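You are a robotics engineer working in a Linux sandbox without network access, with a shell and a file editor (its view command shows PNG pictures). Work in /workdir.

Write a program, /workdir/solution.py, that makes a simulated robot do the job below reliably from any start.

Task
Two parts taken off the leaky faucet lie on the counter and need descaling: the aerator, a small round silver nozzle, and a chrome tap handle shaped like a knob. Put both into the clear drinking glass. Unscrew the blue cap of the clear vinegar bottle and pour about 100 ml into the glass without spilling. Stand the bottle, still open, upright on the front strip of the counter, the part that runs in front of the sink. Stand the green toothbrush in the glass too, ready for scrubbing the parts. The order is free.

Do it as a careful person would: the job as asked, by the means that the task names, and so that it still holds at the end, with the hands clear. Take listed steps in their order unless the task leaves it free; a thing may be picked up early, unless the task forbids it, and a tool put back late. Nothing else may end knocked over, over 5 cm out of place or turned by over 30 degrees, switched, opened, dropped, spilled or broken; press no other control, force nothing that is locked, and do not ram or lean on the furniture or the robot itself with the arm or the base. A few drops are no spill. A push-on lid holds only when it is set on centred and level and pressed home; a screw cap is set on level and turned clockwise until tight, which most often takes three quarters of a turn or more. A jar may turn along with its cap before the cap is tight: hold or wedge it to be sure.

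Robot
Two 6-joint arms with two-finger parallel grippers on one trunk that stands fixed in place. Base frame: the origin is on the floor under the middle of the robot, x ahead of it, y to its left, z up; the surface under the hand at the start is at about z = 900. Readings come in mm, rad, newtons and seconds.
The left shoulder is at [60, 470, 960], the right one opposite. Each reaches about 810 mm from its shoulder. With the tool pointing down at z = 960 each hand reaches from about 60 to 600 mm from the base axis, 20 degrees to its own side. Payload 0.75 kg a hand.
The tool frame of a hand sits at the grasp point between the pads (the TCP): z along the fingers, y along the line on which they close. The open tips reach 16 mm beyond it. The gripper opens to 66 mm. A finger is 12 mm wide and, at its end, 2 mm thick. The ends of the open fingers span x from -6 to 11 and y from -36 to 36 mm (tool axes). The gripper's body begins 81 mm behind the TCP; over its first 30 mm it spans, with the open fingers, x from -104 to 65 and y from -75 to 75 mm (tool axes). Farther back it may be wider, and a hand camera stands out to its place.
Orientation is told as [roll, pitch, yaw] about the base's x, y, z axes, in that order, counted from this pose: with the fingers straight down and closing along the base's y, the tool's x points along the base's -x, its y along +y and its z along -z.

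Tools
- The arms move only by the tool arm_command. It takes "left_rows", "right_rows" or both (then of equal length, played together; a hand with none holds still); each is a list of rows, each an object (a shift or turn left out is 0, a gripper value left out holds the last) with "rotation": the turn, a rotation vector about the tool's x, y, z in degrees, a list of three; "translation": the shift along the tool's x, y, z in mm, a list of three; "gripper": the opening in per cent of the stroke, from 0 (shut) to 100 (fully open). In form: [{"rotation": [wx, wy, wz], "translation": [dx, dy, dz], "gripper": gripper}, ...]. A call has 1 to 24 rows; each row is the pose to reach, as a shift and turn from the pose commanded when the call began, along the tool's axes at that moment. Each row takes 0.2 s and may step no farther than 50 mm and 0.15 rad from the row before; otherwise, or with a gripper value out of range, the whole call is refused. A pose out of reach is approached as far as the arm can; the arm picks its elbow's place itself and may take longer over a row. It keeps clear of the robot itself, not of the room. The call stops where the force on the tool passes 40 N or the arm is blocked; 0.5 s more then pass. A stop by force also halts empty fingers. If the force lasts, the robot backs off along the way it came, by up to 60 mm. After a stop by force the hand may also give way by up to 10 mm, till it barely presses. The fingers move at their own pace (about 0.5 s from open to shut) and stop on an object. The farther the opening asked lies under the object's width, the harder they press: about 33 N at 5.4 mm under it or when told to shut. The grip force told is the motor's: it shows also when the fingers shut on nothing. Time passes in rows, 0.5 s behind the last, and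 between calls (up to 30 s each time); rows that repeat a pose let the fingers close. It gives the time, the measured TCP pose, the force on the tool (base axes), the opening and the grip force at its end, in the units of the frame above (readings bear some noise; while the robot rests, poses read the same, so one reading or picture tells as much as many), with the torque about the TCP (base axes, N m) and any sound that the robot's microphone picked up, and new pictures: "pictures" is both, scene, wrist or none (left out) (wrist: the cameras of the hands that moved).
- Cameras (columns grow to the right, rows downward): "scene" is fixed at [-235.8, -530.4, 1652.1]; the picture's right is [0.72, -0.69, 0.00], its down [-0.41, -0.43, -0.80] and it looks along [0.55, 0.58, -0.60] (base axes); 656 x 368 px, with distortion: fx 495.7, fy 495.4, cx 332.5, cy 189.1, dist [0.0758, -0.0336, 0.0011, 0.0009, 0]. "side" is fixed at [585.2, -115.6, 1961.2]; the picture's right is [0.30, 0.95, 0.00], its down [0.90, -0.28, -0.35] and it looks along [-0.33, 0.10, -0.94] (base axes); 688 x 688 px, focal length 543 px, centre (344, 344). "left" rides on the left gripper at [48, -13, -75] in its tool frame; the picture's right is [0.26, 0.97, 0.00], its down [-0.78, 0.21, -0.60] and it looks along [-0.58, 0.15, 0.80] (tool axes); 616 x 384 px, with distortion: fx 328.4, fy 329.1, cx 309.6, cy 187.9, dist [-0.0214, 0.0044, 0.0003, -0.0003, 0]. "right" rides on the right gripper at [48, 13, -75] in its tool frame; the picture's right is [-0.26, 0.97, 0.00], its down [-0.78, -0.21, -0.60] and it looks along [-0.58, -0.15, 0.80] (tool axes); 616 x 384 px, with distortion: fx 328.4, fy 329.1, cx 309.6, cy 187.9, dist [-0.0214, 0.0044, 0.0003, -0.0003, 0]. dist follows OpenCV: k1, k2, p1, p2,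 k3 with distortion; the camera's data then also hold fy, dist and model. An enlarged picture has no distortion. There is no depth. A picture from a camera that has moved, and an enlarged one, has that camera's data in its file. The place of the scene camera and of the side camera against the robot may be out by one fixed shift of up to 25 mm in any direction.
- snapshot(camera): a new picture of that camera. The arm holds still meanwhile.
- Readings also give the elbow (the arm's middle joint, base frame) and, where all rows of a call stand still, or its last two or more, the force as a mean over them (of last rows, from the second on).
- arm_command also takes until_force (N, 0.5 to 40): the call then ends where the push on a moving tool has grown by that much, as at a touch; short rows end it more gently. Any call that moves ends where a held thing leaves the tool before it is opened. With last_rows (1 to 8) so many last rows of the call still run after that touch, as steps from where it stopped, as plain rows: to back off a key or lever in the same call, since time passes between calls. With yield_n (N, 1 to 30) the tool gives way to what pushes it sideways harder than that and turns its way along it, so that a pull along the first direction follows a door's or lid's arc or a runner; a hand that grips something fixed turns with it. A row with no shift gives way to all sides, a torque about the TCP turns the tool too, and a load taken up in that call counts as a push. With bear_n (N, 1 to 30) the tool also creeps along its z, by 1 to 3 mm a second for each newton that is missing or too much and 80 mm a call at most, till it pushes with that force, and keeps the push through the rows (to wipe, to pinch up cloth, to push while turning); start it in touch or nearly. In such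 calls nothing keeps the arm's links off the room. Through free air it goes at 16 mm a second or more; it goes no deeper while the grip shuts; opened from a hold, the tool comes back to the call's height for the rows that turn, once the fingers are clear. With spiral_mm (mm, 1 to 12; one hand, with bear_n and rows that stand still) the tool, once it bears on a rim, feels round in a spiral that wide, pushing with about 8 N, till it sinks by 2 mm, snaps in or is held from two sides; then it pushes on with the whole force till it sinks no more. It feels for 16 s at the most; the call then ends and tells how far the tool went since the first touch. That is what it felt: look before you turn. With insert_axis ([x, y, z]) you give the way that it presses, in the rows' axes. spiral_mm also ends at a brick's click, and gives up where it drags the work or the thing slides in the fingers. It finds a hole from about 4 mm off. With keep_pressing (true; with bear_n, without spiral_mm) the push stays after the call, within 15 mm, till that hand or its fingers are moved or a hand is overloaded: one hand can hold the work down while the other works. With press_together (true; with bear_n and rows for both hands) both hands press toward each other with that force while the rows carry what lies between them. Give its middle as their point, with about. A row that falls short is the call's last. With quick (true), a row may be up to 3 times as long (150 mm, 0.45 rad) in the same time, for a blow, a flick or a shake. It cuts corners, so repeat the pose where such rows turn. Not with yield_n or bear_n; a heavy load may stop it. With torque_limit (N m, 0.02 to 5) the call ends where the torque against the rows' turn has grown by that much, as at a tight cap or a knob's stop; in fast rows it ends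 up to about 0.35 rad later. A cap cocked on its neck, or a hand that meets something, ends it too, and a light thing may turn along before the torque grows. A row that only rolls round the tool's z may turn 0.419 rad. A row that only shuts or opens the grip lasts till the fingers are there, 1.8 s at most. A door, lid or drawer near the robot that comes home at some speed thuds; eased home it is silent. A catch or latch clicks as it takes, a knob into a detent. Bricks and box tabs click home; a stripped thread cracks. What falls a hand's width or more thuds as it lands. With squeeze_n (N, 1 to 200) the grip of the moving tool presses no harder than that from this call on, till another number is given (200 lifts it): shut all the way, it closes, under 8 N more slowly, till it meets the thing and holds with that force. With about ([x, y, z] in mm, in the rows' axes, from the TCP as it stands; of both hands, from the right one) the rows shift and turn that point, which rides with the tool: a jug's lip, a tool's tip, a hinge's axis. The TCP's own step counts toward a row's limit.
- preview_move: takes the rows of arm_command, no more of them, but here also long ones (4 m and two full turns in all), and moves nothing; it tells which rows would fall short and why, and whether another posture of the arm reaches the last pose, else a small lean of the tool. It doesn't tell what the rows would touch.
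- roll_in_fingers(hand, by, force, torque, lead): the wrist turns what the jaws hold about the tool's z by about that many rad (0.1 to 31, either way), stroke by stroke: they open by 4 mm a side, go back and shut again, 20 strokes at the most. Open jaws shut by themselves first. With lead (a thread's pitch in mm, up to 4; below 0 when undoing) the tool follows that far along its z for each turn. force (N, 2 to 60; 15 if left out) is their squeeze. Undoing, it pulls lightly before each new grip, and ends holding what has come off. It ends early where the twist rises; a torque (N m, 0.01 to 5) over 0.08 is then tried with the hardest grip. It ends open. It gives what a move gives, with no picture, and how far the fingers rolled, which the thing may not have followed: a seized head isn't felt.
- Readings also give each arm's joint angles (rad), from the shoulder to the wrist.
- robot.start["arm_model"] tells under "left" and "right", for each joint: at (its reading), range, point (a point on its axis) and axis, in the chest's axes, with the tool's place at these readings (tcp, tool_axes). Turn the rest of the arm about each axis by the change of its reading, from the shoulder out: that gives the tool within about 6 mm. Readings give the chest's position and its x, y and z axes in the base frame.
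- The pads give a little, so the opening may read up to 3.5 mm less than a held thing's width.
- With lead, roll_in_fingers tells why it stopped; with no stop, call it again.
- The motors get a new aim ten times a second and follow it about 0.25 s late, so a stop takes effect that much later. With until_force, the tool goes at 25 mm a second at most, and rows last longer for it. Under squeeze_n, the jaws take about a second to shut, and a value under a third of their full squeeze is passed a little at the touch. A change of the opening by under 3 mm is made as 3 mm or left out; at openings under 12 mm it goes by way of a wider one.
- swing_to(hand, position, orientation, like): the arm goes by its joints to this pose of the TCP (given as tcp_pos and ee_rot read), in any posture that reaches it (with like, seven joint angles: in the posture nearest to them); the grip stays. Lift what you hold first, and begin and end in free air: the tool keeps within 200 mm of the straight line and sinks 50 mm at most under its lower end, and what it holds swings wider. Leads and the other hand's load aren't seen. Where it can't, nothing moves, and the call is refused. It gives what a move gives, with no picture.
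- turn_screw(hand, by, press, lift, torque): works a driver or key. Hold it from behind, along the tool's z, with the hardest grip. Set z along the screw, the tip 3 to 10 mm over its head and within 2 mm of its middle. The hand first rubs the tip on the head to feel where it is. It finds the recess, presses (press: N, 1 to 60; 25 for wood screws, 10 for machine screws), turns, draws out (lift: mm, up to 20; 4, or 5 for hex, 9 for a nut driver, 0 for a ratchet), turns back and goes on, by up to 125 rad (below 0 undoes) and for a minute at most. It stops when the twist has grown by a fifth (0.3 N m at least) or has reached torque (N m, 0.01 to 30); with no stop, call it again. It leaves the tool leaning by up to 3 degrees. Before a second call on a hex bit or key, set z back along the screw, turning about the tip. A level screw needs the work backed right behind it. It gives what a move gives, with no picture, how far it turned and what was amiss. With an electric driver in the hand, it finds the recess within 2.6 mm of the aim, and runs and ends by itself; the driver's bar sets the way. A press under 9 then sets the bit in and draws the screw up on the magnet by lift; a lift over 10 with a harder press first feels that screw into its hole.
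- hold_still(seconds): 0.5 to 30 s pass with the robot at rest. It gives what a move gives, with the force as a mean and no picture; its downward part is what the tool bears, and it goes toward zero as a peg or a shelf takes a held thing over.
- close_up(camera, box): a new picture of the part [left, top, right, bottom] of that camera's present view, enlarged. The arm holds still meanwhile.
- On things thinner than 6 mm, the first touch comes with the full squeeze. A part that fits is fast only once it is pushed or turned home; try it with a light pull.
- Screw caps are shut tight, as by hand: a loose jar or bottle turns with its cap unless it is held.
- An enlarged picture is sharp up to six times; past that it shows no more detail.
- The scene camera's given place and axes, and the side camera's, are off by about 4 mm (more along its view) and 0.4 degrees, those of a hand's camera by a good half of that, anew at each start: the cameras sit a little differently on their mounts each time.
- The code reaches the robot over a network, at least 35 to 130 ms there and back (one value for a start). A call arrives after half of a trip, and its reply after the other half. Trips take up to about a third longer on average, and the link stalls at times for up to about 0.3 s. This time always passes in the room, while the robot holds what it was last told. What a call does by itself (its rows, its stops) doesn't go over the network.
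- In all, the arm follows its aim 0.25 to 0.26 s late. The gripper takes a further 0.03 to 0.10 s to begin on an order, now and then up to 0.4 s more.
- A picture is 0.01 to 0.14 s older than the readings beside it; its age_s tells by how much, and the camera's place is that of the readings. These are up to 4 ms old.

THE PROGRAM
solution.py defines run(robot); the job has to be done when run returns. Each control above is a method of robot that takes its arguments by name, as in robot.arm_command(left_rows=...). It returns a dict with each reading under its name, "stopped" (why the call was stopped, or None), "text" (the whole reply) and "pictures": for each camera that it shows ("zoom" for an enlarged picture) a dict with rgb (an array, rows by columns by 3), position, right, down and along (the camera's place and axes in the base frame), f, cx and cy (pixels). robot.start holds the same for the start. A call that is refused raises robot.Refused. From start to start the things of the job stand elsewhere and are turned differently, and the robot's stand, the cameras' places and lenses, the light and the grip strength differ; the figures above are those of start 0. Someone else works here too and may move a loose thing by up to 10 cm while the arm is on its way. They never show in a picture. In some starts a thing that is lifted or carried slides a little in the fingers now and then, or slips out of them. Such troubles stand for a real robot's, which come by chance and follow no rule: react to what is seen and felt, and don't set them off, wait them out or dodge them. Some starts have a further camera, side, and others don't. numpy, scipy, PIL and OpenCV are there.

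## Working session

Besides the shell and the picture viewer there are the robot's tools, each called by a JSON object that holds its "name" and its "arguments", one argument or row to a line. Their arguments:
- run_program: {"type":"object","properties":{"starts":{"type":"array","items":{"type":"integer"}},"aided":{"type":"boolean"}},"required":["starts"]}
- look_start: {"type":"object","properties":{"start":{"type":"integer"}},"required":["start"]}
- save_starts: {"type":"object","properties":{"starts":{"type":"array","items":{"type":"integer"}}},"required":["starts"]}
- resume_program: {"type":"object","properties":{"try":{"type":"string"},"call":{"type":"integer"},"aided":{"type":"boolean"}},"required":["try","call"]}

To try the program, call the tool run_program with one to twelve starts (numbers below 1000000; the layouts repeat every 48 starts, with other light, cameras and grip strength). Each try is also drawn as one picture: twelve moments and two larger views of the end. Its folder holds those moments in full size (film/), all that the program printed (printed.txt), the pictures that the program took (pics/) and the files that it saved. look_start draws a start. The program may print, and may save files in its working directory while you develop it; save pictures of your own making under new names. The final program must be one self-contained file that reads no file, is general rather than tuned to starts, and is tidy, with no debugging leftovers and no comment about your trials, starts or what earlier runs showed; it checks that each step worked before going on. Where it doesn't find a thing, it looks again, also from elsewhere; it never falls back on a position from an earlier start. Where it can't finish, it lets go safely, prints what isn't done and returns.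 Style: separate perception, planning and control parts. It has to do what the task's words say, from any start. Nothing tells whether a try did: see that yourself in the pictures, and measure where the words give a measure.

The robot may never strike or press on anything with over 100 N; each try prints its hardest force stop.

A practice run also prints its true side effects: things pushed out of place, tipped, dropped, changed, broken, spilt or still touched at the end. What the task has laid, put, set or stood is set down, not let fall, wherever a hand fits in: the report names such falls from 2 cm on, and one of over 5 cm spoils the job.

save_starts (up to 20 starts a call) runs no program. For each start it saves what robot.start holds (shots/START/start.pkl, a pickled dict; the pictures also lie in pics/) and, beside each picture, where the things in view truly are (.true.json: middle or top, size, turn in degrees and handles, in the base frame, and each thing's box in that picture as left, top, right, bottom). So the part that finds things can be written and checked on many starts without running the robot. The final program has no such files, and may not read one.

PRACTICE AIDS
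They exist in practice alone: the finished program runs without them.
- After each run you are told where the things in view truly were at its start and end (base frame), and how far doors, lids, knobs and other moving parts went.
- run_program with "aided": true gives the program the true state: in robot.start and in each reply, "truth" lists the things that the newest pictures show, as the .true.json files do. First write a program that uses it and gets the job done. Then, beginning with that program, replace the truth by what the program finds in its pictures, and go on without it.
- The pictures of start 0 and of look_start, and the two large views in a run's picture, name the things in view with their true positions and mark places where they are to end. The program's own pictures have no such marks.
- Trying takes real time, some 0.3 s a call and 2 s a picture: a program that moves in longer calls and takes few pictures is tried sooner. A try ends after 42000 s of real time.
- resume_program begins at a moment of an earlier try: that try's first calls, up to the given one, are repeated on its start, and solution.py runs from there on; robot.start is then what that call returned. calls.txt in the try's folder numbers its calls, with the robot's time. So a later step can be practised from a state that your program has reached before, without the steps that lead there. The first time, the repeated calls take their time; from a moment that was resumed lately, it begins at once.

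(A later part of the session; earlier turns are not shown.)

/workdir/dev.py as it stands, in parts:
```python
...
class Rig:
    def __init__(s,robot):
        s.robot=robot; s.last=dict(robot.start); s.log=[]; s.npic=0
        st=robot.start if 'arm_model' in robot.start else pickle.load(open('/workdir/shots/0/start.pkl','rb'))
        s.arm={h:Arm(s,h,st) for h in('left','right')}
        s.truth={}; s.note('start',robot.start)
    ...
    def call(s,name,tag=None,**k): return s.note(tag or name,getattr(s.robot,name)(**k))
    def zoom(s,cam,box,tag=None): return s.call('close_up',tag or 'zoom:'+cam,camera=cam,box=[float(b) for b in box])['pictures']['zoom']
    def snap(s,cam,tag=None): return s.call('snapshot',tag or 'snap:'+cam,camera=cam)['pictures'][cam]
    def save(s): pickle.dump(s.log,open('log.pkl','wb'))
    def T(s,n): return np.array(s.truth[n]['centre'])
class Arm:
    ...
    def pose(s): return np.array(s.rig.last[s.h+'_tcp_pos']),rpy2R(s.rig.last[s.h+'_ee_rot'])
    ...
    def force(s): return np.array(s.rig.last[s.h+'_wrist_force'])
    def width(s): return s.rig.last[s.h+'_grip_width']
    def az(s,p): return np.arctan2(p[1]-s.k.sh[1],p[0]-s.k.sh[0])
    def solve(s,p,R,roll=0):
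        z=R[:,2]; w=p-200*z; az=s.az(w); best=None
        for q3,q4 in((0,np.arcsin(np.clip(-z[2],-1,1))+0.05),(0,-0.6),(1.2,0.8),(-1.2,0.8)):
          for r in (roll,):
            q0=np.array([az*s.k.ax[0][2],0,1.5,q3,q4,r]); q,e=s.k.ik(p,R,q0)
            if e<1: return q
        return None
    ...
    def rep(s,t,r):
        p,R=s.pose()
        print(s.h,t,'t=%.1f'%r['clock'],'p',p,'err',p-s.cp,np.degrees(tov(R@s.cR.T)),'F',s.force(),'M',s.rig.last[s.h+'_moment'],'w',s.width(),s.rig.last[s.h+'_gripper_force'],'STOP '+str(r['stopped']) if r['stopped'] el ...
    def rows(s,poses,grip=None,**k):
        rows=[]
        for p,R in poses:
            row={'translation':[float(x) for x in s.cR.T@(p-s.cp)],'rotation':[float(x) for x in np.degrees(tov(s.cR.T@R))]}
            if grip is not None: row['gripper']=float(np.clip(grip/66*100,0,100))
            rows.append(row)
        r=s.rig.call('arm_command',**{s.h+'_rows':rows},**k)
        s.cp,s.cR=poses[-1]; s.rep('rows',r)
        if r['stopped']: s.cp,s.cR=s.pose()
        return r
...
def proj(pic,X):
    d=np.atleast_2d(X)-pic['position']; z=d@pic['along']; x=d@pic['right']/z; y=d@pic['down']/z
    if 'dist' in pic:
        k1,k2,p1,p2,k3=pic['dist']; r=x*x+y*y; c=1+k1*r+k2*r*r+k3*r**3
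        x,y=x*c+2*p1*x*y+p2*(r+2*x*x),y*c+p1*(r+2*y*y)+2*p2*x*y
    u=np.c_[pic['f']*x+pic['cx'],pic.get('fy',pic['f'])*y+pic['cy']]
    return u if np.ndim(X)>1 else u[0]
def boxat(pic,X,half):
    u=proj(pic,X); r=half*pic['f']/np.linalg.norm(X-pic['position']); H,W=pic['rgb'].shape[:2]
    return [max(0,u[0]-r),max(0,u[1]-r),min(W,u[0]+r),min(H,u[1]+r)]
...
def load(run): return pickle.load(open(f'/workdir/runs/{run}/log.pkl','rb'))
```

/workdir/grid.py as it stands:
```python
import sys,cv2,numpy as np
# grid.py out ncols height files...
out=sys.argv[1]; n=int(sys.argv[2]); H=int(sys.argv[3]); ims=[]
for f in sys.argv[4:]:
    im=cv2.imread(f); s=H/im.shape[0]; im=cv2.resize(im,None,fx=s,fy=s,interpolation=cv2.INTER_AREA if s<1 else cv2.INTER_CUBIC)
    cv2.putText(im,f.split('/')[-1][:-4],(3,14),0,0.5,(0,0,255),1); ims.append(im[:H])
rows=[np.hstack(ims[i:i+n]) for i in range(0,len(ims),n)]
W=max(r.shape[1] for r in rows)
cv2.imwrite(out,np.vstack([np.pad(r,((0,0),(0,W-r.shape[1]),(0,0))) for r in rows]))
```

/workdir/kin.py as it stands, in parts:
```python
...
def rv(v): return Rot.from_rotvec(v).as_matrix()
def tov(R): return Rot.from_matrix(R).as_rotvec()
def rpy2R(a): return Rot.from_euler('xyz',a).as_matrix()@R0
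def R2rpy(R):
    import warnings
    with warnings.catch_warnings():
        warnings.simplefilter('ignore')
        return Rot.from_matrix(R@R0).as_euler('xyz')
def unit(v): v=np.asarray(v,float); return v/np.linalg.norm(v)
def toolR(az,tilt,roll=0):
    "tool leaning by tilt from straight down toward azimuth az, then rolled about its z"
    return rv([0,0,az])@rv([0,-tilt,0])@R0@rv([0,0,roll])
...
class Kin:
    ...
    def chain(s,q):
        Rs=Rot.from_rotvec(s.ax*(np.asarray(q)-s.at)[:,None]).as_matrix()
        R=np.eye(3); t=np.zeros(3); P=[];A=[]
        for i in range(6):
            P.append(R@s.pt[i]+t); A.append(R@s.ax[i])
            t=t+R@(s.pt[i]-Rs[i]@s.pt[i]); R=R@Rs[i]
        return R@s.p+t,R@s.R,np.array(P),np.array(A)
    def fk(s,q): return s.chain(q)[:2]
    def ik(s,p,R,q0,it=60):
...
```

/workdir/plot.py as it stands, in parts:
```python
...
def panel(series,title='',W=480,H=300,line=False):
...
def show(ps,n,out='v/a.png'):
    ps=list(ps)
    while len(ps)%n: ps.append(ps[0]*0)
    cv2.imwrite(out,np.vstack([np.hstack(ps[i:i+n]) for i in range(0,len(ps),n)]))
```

View /workdir/v/a.png

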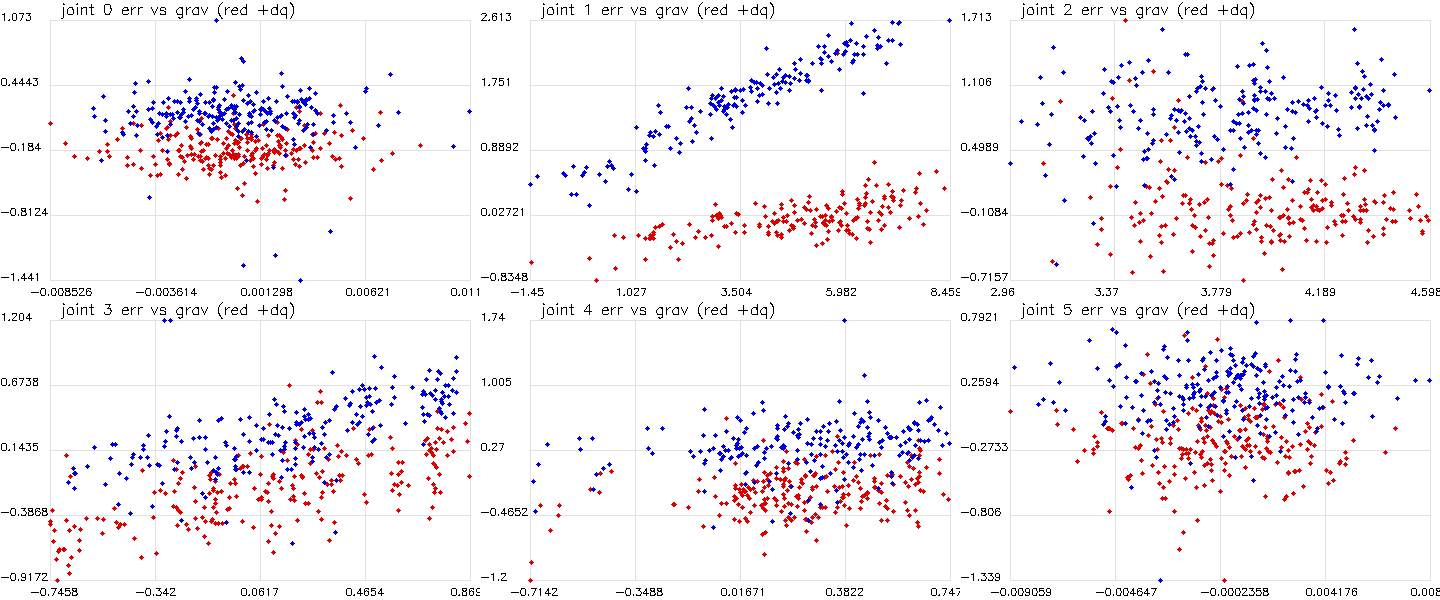

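```bash
cd /workdir; cat > ja.py <<'E'
from dev import *; from plot import *
st=pickle.load(open('shots/0/start.pkl','rb')); D=[]
for s in (0,5,6,16):
    log=load(f'008_start{s}')
    for h in('left','right'):
        k=Kin(log[0] if 'arm_model' in log[0] else pickle.load(open(f'shots/{s}/start.pkl','rb')),h); prev=None
        for e in log:
            if e.get('hand')!=h: continue
            q=np.array(e[h+'_joint angles'])[J]; qc=e['qc']
            if prev is not None and np.abs(q-qc).max()<.2:
                p,R,P,A=k.chain(q)
                lever=lambda c:np.array([np.cross(c-P[j],[0,0,-1])@A[j] for j in range(6)])
                g=lever((P[1]+P[2])/2)*[0,1,0,0,0,0]*0.8+lever((P[2]+P[4])/2)*[0,1,1,0,0,0]*0.8+lever(P[4]+R[:,2]*100)*[0,1,1,1,1,0]*0.9
                tau=np.cross(A,p-P)@np.array(e[h+'_wrist_force'])/1000+A@np.array(e[h+'_moment'])
                D.append((s,h,q-qc,q-prev,g*9.81e-3,tau,e['tag']=='swing_to',np.r_[p-e[h+'_tcp_pos'],np.degrees(tov(R@rpy2R(e[h+'_ee_rot']).T))]))
            prev=q
E_=np.degrees([d[2] for d in D]); dq=np.degrees([d[3] for d in D]); G=np.array([d[4] for d in D]); T=np.array([d[5] for d in D]); S=np.array([d[6] for d in D])
print('fk err',np.array([d[7] for d in D]).std(0).round(2).tolist())
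Rs=[]
for j in range(6):
    A=np.c_[G[:,j],T[:,j]]; c=np.linalg.lstsq(A,E_[:,j],rcond=None)[0]; r=E_[:,j]-A@c; Rs.append(r); print(j,c.round(3).tolist(),r[S].std().round(3),r[~S].std().round(3),np.corrcoef(r[:-1][~S[1:]],r[1:][~S[1:]])[0,1].round(2))
show([panel([(T[m,j],E_[m,j]-G[m,j]*[0,.17,.1,.45,.25,0][j]) for m in(S,~S)],f'joint {j} err vs tau (red swing)') for j in range(6)],3)
E
python3 ja.py
```

```text
fk err [0.26, 0.29, 0.36, 0.06, 0.06, 0.06]
0 [0.0, 0.039] 0.218 0.296 0.29
1 [0.144, 0.166] 1.005 0.767 0.28
2 [0.097, 0.111] 0.239 0.385 0.26
3 [0.465, 0.05] 0.281 0.325 0.22
4 [0.281, -0.006] 0.33 0.387 0.29
5 [0.0, 1.974] 0.287 0.336 0.26
```

View /workdir/v/a.png

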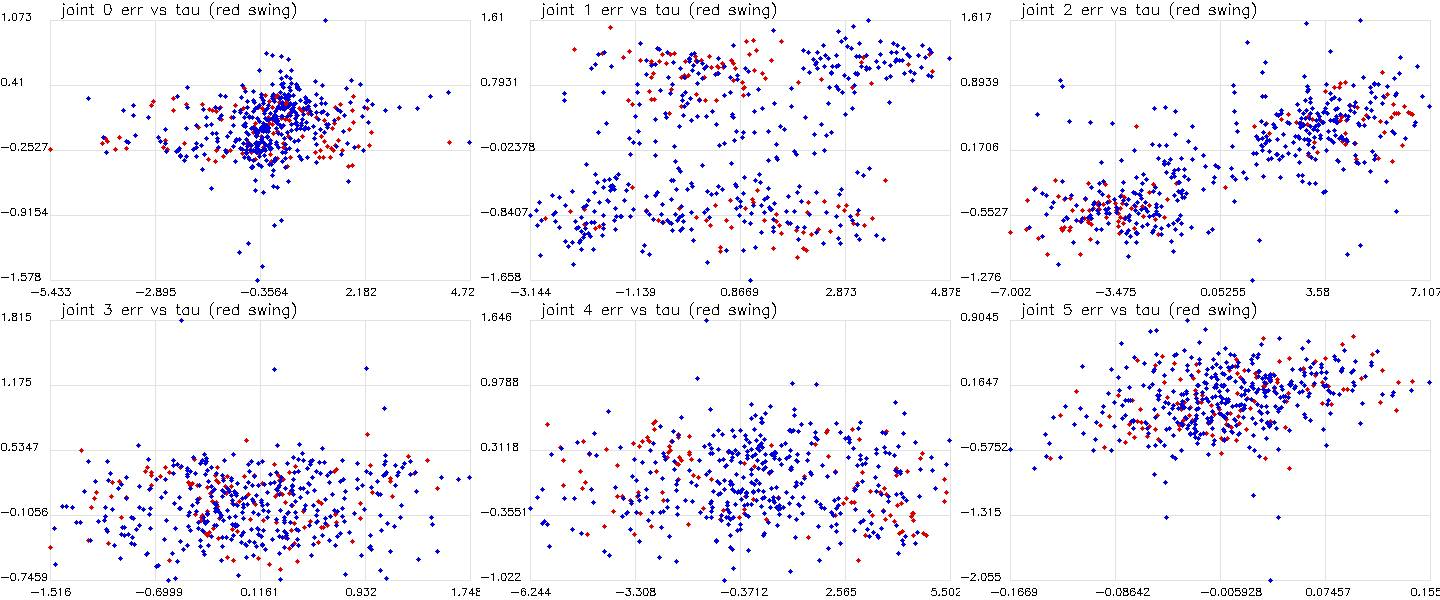

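```bash
cd /workdir; cat >> dev.py <<'E'
def circle(c,r,n=48):
    a=np.arange(n)*2*np.pi/n; return np.array(c,float)+r*np.c_[np.cos(a),np.sin(a),0*a]
def draw(im,pic,X,col=(0,0,255),closed=True):
    import cv2
    if ((X-pic['position'])@pic['along']).min()<5: return
    cv2.polylines(im,[np.round(proj(pic,X)*16).astype(np.int32)],closed,col,1,cv2.LINE_AA,4)
def bgr(pic): return pic['rgb'][...,::-1].copy()
LAY=pickle.load(open('/workdir/layouts.pkl','rb'))
E
python3 - <<'E'
from dev import *; from plot import *
ims=[]
for s in (0,5,16):
    log=load(f'008_start{s}'); T=LAY[s]; P=[e for e in log if e['tag'].startswith('snap')]
    for e in P[2::16]:
        pic=list(e['pictures'].values())[0]; im=bgr(pic)
        for n,z,r in(('aerator',910,12.5),('glass',1010,36),('cold tap handle',948,15),('vinegar bottle',1121,16),('vinegar bottle',900,33)):
            draw(im,pic,circle(T[n]['centre'][:2]+[z],r))
        x=T['counter front strip']['top'][0]-130; draw(im,pic,np.c_[np.full(20,x),np.linspace(-250,250,20),np.full(20,900)],closed=False)
        ims.append(im)
show(ims,3)
E
```

```text
(no output)
```

View /workdir/v/a.png

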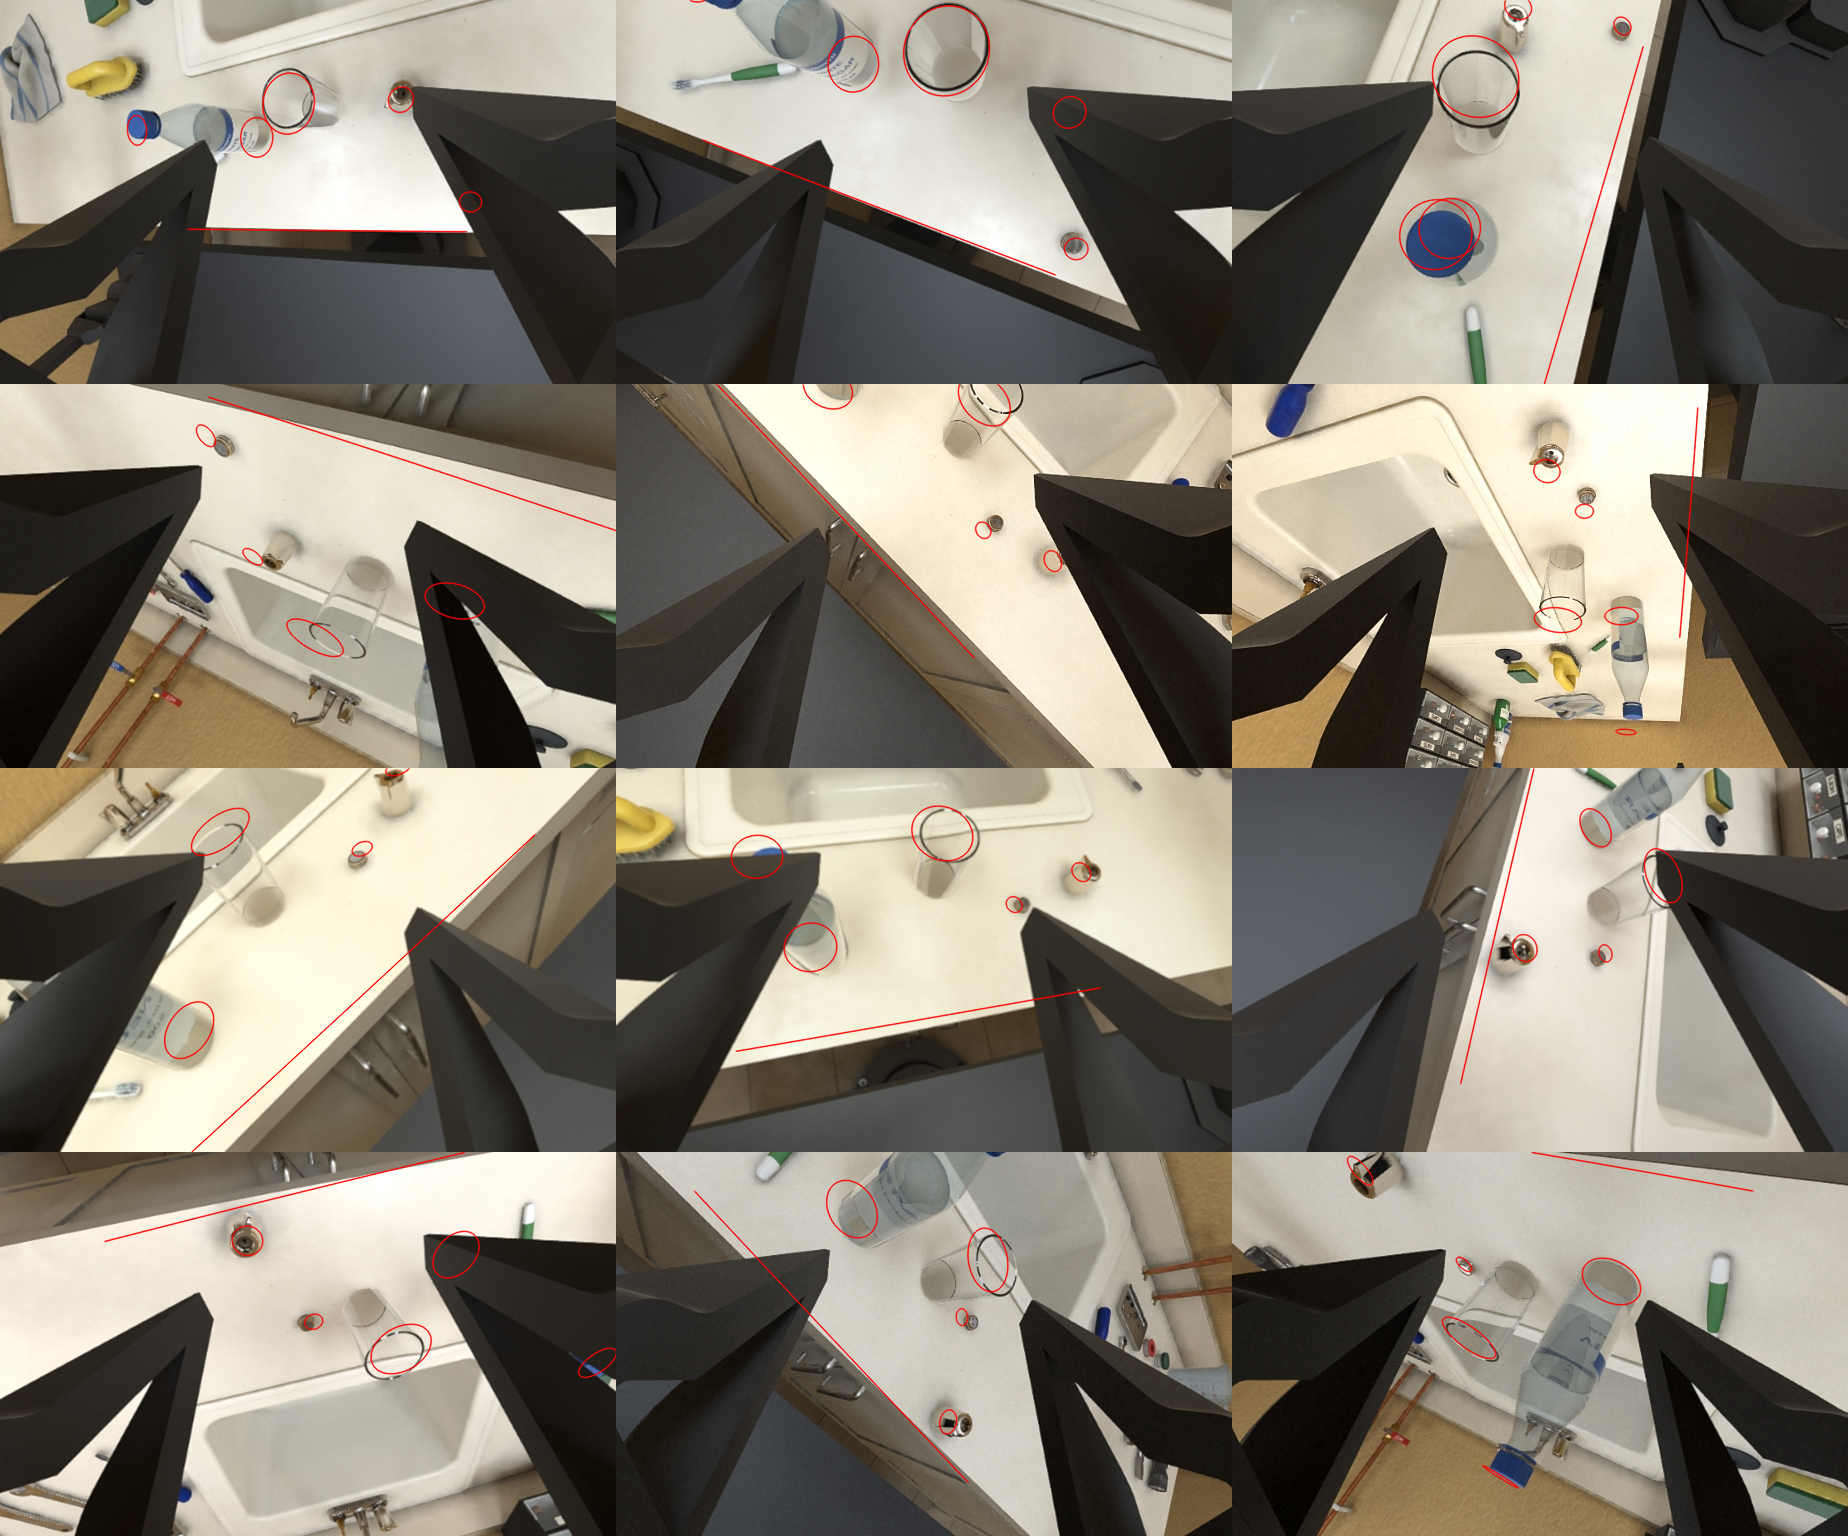

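```bash
cd /workdir; cat > dev2.py <<'E'
from dev import *
import builtins
LOG=open('log.txt','a')
def say(*a): builtins.print(*a,file=LOG,flush=True)
class Arm2(Arm):
    def __init__(s,rig,h,st):
        super().__init__(rig,h,st); s.aim=s.q(); s.load=0; s.goal=s.q(); s.dir=np.zeros(6); s.gp,s.gR=s.pose()
    def rep(s,t,r):
        p,R=s.pose()
        say(s.h,t,'t=%.1f'%r['clock'],'p',p,'err',p-s.gp,np.degrees(tov(R@s.gR.T)),'dq',np.degrees(s.q()-s.goal).round(2).tolist(),'F',s.force(),'M',s.rig.last[s.h+'_moment'],'w',s.width(),s.rig.last[s.h+'_gripper_force'],'STOP '+str(r['stopped']) if r['stopped'] else '', r.get('sound',''))
    def model(s,q):
        p,R,P,A=s.k.chain(q)
        lever=lambda c:np.cross(c-P,[0,0,-9.81e-3])*A@np.ones(3)
        G=lever((P[1]+P[2])/2)*[0,.8,0,0,0,0]+lever((P[2]+P[4])/2)*[0,.8,.8,0,0,0]+lever(P[4]+R[:,2]*100)*[0,.9,.9,.9,.9,0]+lever(p)*s.load
        sag=np.array([0,.114,0,0,0,0])+G*[0,.169,.11,.455,.255,0]
        fr=np.array([.22,.527,0,.25,.27,.25])+abs(G)*[0,.088,.11,0,0,0]
        return np.radians(sag),np.radians(fr)
    def send(s,aims,grip=None,**k):
        p0,R0_=s.k.fk(s.aim); full=[]; prev=s.aim; pp,pR=p0,R0_
        for a in aims:
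            p,R=s.k.fk(a); n=int(max(np.linalg.norm(p-pp)/45,np.linalg.norm(tov(R@pR.T))/.14))+1
            full+=[prev+(a-prev)*i/n for i in range(1,n+1)]; prev=a; pp,pR=p,R
        for i in range(0,len(full),24):
            p0,R0_=s.k.fk(s.aim); rows=[]
            for a in full[i:i+24]:
                p,R=s.k.fk(a); row={'translation':(R0_.T@(p-p0)).tolist(),'rotation':np.degrees(tov(R0_.T@R)).tolist()}
                if grip is not None: row['gripper']=float(np.clip(grip/66*100,0,100))
                rows.append(row)
            r=s.rig.call('arm_command',**{s.h+'_rows':rows},**k); s.aim=a; s.rep('rows',r)
            s.rig.log[-1].update(hand=s.h,aim=a,goal=s.goal)
            if r['stopped']: s.aim=s.q(); break
        return r
    def follow(s,path,grip=None,hold=0,**k):
        q=s.q(); sag,fr=s.model(q); play=np.clip((s.aim-q+sag)/fr,-1,1); aims=[]
        for qn in path:
            play=np.clip(play+(qn-q)/np.radians(.1),-1,1); sag,fr=s.model(qn); aims.append(qn-sag+fr*play); q=qn
        s.goal=q; s.gp,s.gR=s.k.fk(q)
        return s.send(aims+[aims[-1]]*hold,grip,**k)
    def line(s,p=None,R=None,step=25,rstep=.09,**k):
        p=s.gp if p is None else np.array(p,float); R=s.gR if R is None else R
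        q=s.q(); p0,R0_=s.k.fk(q); v=tov(R@R0_.T); n=max(1,int(np.ceil(max(np.linalg.norm(p-p0)/step,np.linalg.norm(v)/rstep)))); path=[]
        for i in range(1,n+1):
            q,e=s.k.ik(p0+(p-p0)*i/n,rv(v*i/n)@R0_,q); assert e<1,('unreachable',p); path.append(q)
        return s.follow(path,**k)
    def trim(s,n=2,tol=1.):
        for i in range(n):
            e=s.goal-s.q()
            if np.linalg.norm(s.gp-s.pose()[0])<tol and abs(e).max()<np.radians(.4): break
            sag,fr=s.model(s.goal); lead=s.aim-s.q()+sag
            need=abs(e)>np.radians([.07,.07,.07,.2,.15,.2])
            new=np.where(np.sign(e)*lead>.8*fr,lead,np.sign(e)*.8*fr)
            s.send([np.where(need,s.goal-sag+new,s.aim)]*2)
    def swing(s,p,R,q=None):
        if q is None: q=s.solve(p,R)
        assert q is not None,('unreachable',p)
        sag,fr=s.model(q); a=q-sag+fr*np.clip((q-s.q())/np.radians(.5),-1,1); pa,Ra=s.k.fk(a)
        r=s.rig.call('swing_to',hand=s.h,position=pa.tolist(),orientation=R2rpy(Ra).tolist(),like=np.insert(a,2,0).tolist())
        s.aim=a; s.goal=q; s.gp,s.gR=np.array(p,float),R; s.rep('swing',r); s.rig.log[-1].update(hand=s.h,aim=a,goal=q); return r
    def grip(s,w,n=1,**k): return s.send([s.aim]*n,w,**k)
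    def look(s,cam,at,roll=0):
        "place the camera at cam, looking at at"
        v=unit(np.array(at)-cam); az=np.arctan2(v[1],v[0]); el=np.arcsin(-v[2])
        R=rv(v*roll)@toolR(az,np.pi/2-el-0.45); s.swing(cam-R@[48,0,-75],R)
def rig(robot):
    g=Rig(robot); st=robot.start if 'arm_model' in robot.start else pickle.load(open('/workdir/shots/0/start.pkl','rb'))
    g.arm={h:Arm2(g,h,st) for h in('left','right')}; return g,g.arm['left'],g.arm['right']
E
cat > solution.py <<'E'
import sys; sys.path.insert(0,'/workdir')
from dev2 import *
def run(robot):
    g,L,R=rig(robot); rng=np.random.default_rng(1)
    try:
        p0=np.array([400,-400,1080.]); R0_=toolR(0.2,0.2)
        R.swing(p0,R0_); R.trim()
        for i in range(14):
            R.line(p0+rng.uniform(-60,60,3),rv(rng.uniform(-.3,.3,3))@R0_); R.trim()
        for i in range(3):
            R.line(p0,R0_); R.trim(); R.line(p0+[0,0,-30],step=10); R.trim()
        R.swing(np.array([300,-470,1200.]),toolR(0,0))
        b=g.T('vinegar bottle'); gl=g.T('glass'); h=g.T('cold tap handle'); a=g.T('aerator'); tb=g.T('toothbrush')
        def shots(A,pts):
            pic=g.snap(A.h)
            for c,r in pts: g.zoom(A.h,boxat(pic,c,r))
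        cam=np.array([190,-260,1080.]); R.look(cam,[b[0],b[1],1080]); shots(R,[(b+[0,0,70],50),(b,125)])
        cam=np.array([200,-340,1000.]); R.look(cam,[gl[0],gl[1],1000]); shots(R,[(gl,65),(h,35),(b,125)])
        R.swing(np.array([300,-470,1200.]),toolR(0,0))
        L.swing(tb+[0,0,200],toolR(L.az(tb),0)); shots(L,[(tb,100)])
    finally: g.save()
E
```

```text
(no output)
```

{"name": "run_program", "arguments": {
  "starts": [0],
  "aided": true
}}

```text
start 0: the program ran to its end; ended at 75 s after 62 calls; force stops 0; side effects: none; picture: runs/009_start0/film.png
truly, at the start (base frame, mm): aerator middle [295.0, -256.0, 905.0], turned 157.0 degrees; glass middle [434.0, -65.0, 955.0], turned -43.0 degrees; cold tap handle middle [427.0, -187.0, 924.0], turned 129.0 degrees; vinegar bottle middle [413.0, 64.0, 1009.0], turned -51.0 degrees; counter front strip top [385.0, -100.0, 900.0], turned -90.0 degrees; toothbrush middle [345.0, 217.0, 908.0], turned 114.0 degrees; scrubbing brush middle [560.0, 388.0, 942.0], turned -87.0 degrees; vinegar bottle cap middle [413.0, 64.0, 1113.0], turned -51.0 degrees
truly, at the end (base frame, mm): aerator middle [295.0, -256.0, 905.0], turned 157.0 degrees; glass middle [434.0, -65.0, 955.0], turned -43.0 degrees; cold tap handle middle [427.0, -187.0, 924.0], turned 129.0 degrees; vinegar bottle middle [413.0, 64.0, 1009.0], turned -51.0 degrees; counter front strip top [385.0, -100.0, 900.0], turned -90.0 degrees; toothbrush middle [345.0, 217.0, 908.0], turned 114.0 degrees; vinegar bottle cap middle [413.0, 64.0, 1113.0], turned -51.0 degrees; scrubbing brush middle [560.0, 388.0, 942.0], turned -87.0 degrees; sink stopper middle [725.0, 285.0, 913.0], turned -90.0 degrees
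```

```bash
cd /workdir; cut -d' ' -f2,3- runs/009_start0/log.txt | sed -E 's/ p \[[^]]*\]//; s/ F .*//' | head -34;  python3 grid.py v/a.png 2 560 $(ls runs/009_start0/pics/*zoom*.png)
```

```text
swing t=1.4 err [-0.1  0.3  0.4] [-0.   0.2  0.1] dq [0.03, 0.13, -0.2, -0.07, 0.28, 0.01]
rows t=2.9 err [ 1.9  0.6 -0.5] [-0.3  0.1  0. ] dq [0.15, 0.49, -0.39, -0.33, 0.0, 0.04]
rows t=3.9 err [-0.   1.   0.1] [ 0.5 -0.   0.2] dq [-0.02, -0.03, 0.13, 0.59, -0.23, -0.36]
rows t=5.0 err [ 0.4 -0.3  2.6] [ 0.3 -0.4 -0.2] dq [-0.14, -0.31, -0.1, 0.3, -0.11, -0.07]
rows t=7.1 err [-0.2  0.8  1.4] [0.  0.  0.3] dq [0.06, -0.01, -0.27, 0.07, 0.24, -0.29]
rows t=8.1 err [ 0.7  0.6 -0.8] [-0.  -0.   0.3] dq [0.17, 0.1, 0.07, -0.1, -0.16, -0.18]
rows t=9.2 err [-0.2 -0.4  0.3] [-0.4 -0.1 -0. ] dq [0.17, -0.01, 0.07, -0.33, 0.01, 0.05]
rows t=11.1 err [ 0.1 -0.3  0.3] [-0.2  0.3  0. ] dq [0.04, 0.26, -0.32, -0.01, 0.42, -0.02]
rows t=12.1 err [-0.2  1.3 -0.1] [ 0.  -0.3 -0.2] dq [0.33, -0.02, 0.2, -0.35, -0.26, 0.67]
rows t=13.2 err [-0.9 -0.   1.6] [-0.2 -0.1 -0. ] dq [0.27, -0.14, -0.15, -0.24, 0.37, 0.16]
rows t=15.0 err [0.3 0.4 0.2] [ 0.3 -0.2  0.2] dq [-0.12, -0.03, 0.01, 0.24, -0.18, -0.3]
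rows t=16.9 err [1.7 0.3 1.7] [ 0.2 -0.2 -0. ] dq [-0.09, 0.19, -0.49, 0.11, 0.1, -0.07]
rows t=17.9 err [ 1.7  0.6 -0.1] [-0.1 -0.2  0.1] dq [0.14, 0.19, -0.21, -0.24, -0.3, 0.1]
rows t=19.0 err [ 0.1 -0.2 -1.6] [-0.   0.1 -0. ] dq [0.02, 0.08, 0.19, -0.01, -0.19, 0.1]
rows t=20.8 err [ 0.4 -0.8  0.8] [-0.  -0.4  0.4] dq [-0.09, -0.07, -0.03, 0.06, -0.22, -0.48]
rows t=21.8 err [-0.3  0.6  0.2] [0.1 0.2 0.2] dq [0.02, 0.11, -0.08, 0.18, 0.3, -0.08]
rows t=23.5 err [ 1.9 -0.9  0.1] [ 0.1  0.2 -0.3] dq [-0.5, 0.39, -0.43, 0.24, 0.15, -0.18]
rows t=24.6 err [-1.1  0.1 -0.2] [-0.2  0.3  0.2] dq [0.14, -0.02, 0.09, -0.05, 0.15, -0.18]
rows t=25.7 err [ 0.8 -1.7  3.1] [-0.  -0.7 -0.1] dq [-0.15, -0.42, -0.14, -0.27, -0.08, -0.07]
rows t=27.1 err [-1.3  0.4 -1.3] [-0.2 -0.1 -0. ] dq [0.17, -0.3, 0.6, -0.23, -0.28, 0.18]
rows t=28.2 err [1.  0.7 1.4] [ 0.2  0.1 -0.1] dq [0.0, 0.33, -0.49, 0.29, 0.35, 0.18]
rows t=29.2 err [ 0.6 -1.1 -1.6] [-0.1  0.3 -0.1] dq [-0.11, 0.33, -0.03, 0.0, 0.06, -0.05]
rows t=30.7 err [1.1 1.4 0.8] [-0.1  0.2 -0.4] dq [0.41, 0.39, -0.48, -0.35, 0.21, 0.84]
rows t=31.8 err [-0.4  1.9 -0.6] [ 0.4 -0.1  0.2] dq [0.13, -0.12, 0.32, 0.45, -0.3, -0.25]
rows t=32.9 err [ 0.7 -0.5  0.9] [-0.1 -0.1 -0.1] dq [-0.1, 0.11, -0.31, -0.12, 0.21, 0.04]
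rows t=34.7 err [0.5 0.4 0.1] [ 0.2 -0.2  0.3] dq [-0.04, -0.04, 0.1, 0.14, -0.24, -0.43]
rows t=35.8 err [-0.2  0.   0.9] [ 0.2  0.3 -0.1] dq [-0.04, 0.19, -0.3, 0.14, 0.39, 0.09]
rows t=36.9 err [-0.6 -0.5  0.3] [0.1 0.  0. ] dq [-0.13, 0.02, -0.03, 0.16, 0.23, -0.14]
rows t=38.7 err [ 0.6 -0.3 -0.8] [0.4 0.3 0. ] dq [-0.31, 0.18, -0.04, 0.43, 0.09, -0.21]
rows t=39.8 err [-0.9  1.4 -0.1] [ 0.1 -0.3 -0. ] dq [0.32, -0.22, 0.24, -0.03, -0.31, 0.36]
rows t=40.9 err [-0.8 -1.6 -0. ] [-0.2 -0.2 -0.1] dq [-0.08, -0.28, 0.24, -0.14, -0.08, -0.16]
rows t=43.1 err [-1.4  0.1  0.8] [ 0.  -0.2  0.1] dq [0.05, -0.36, 0.36, -0.01, -0.21, -0.0]
rows t=44.2 err [0.9 0.7 0.5] [-0.4  0.1  0.2] dq [0.28, 0.32, -0.38, -0.42, 0.3, -0.12]
rows t=45.3 err [ 0.4  0.5 -0.8] [0.1 0.3 0.2] dq [-0.01, 0.21, -0.21, 0.21, 0.19, -0.35]
```

View /workdir/v/a.png

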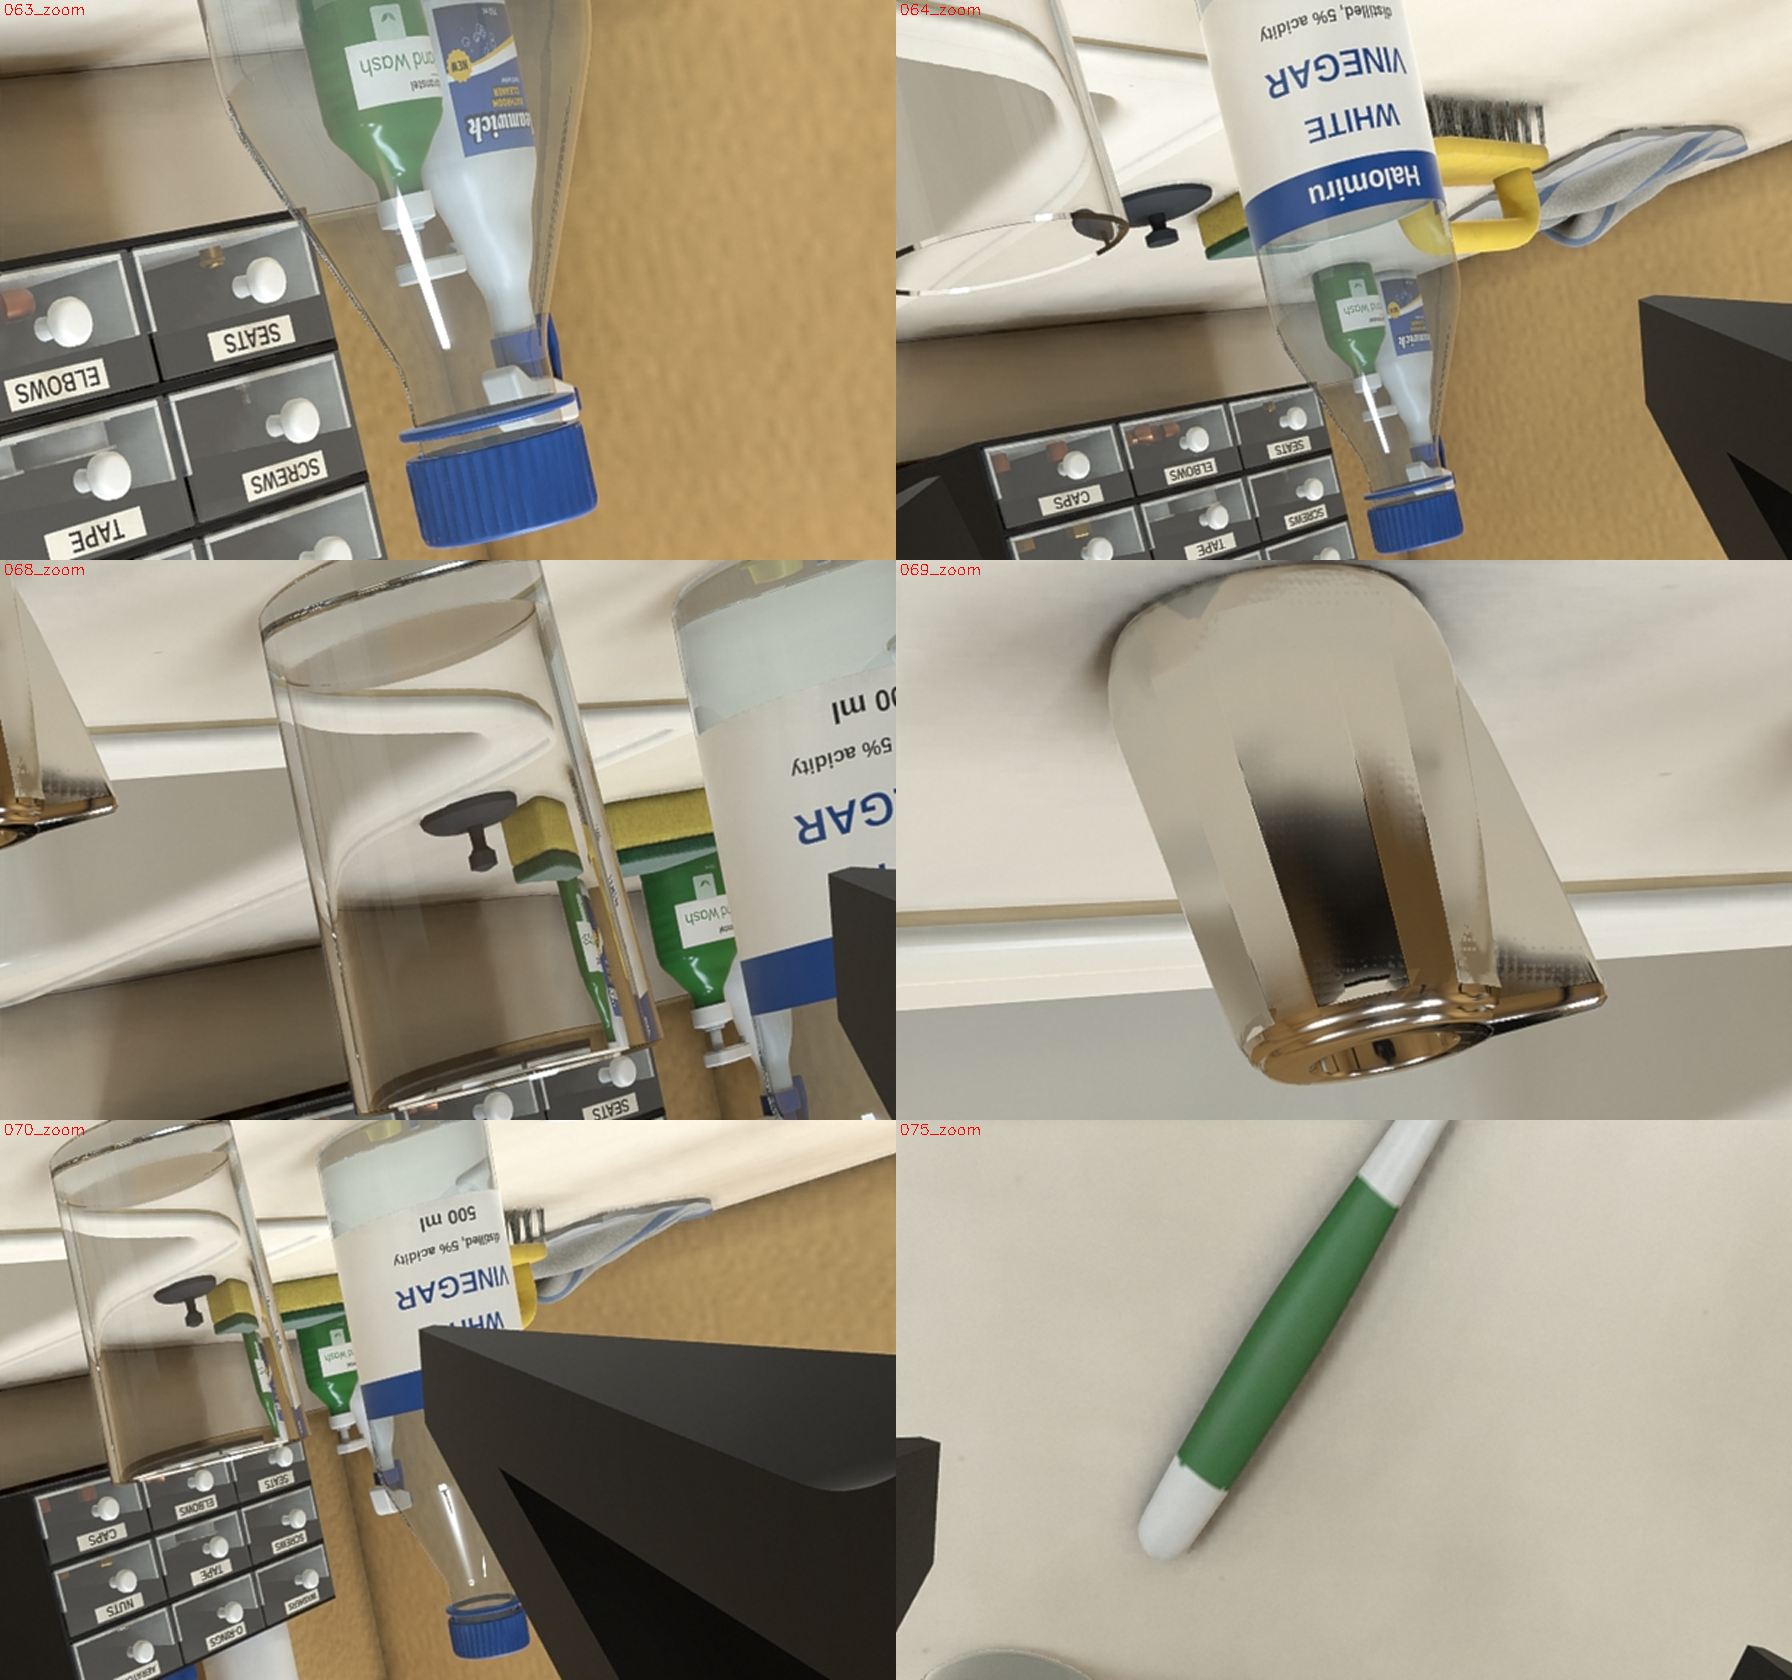

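```bash
cd /workdir; cat >> dev.py <<'E'
def elevation(pic,c,ylim,zlim,s=5,grid=10):
    import cv2
    c=np.array(c,float); d=c-pic['position']; d[2]=0; d=unit(d); e=np.array([d[1],-d[0],0])
    ys=np.arange(ylim[0],ylim[1],1/s); zs=np.arange(zlim[1],zlim[0],-1/s); Y,Z=np.meshgrid(ys,zs)
    X=np.array([c[0],c[1],0])+Y.reshape(-1,1)*e+Z.reshape(-1,1)*[0,0,1]
    u=proj(pic,X).reshape(*Y.shape,2).astype(np.float32); im=cv2.remap(bgr(pic),u[...,0],u[...,1],cv2.INTER_CUBIC)
    if grid:
        for y in range(int(np.ceil(ylim[0]/grid))*grid,int(ylim[1]),grid):
            for z in range(int(np.ceil(zlim[0]/grid))*grid,int(zlim[1]),grid):
                cv2.circle(im,(int((y-ylim[0])*s),int((zlim[1]-z)*s)),1,(0,0,255),-1)
                if y==np.ceil(ylim[0]/grid)*grid: cv2.putText(im,str(z),(0,int((zlim[1]-z)*s)+4),0,.4,(0,0,255))
            cv2.putText(im,str(y),(int((y-ylim[0])*s)-8,10),0,.35,(0,0,255))
    return im
E
python3 - <<'E'
from dev import *; import cv2
log=load('009_start0'); Z=[e['pictures']['zoom'] for e in log if e['tag'].startswith('zoom')]; T=LAY[0]
a=elevation(Z[1],T['vinegar bottle']['centre'],(-50,55),(985,1145),6)
b=elevation(Z[3],T['cold tap handle']['centre'],(-35,45),(890,970),12)
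cv2.imwrite('v/a.png',np.hstack([a,b[:a.shape[0]]]))
E
```

```text
(no output)
```

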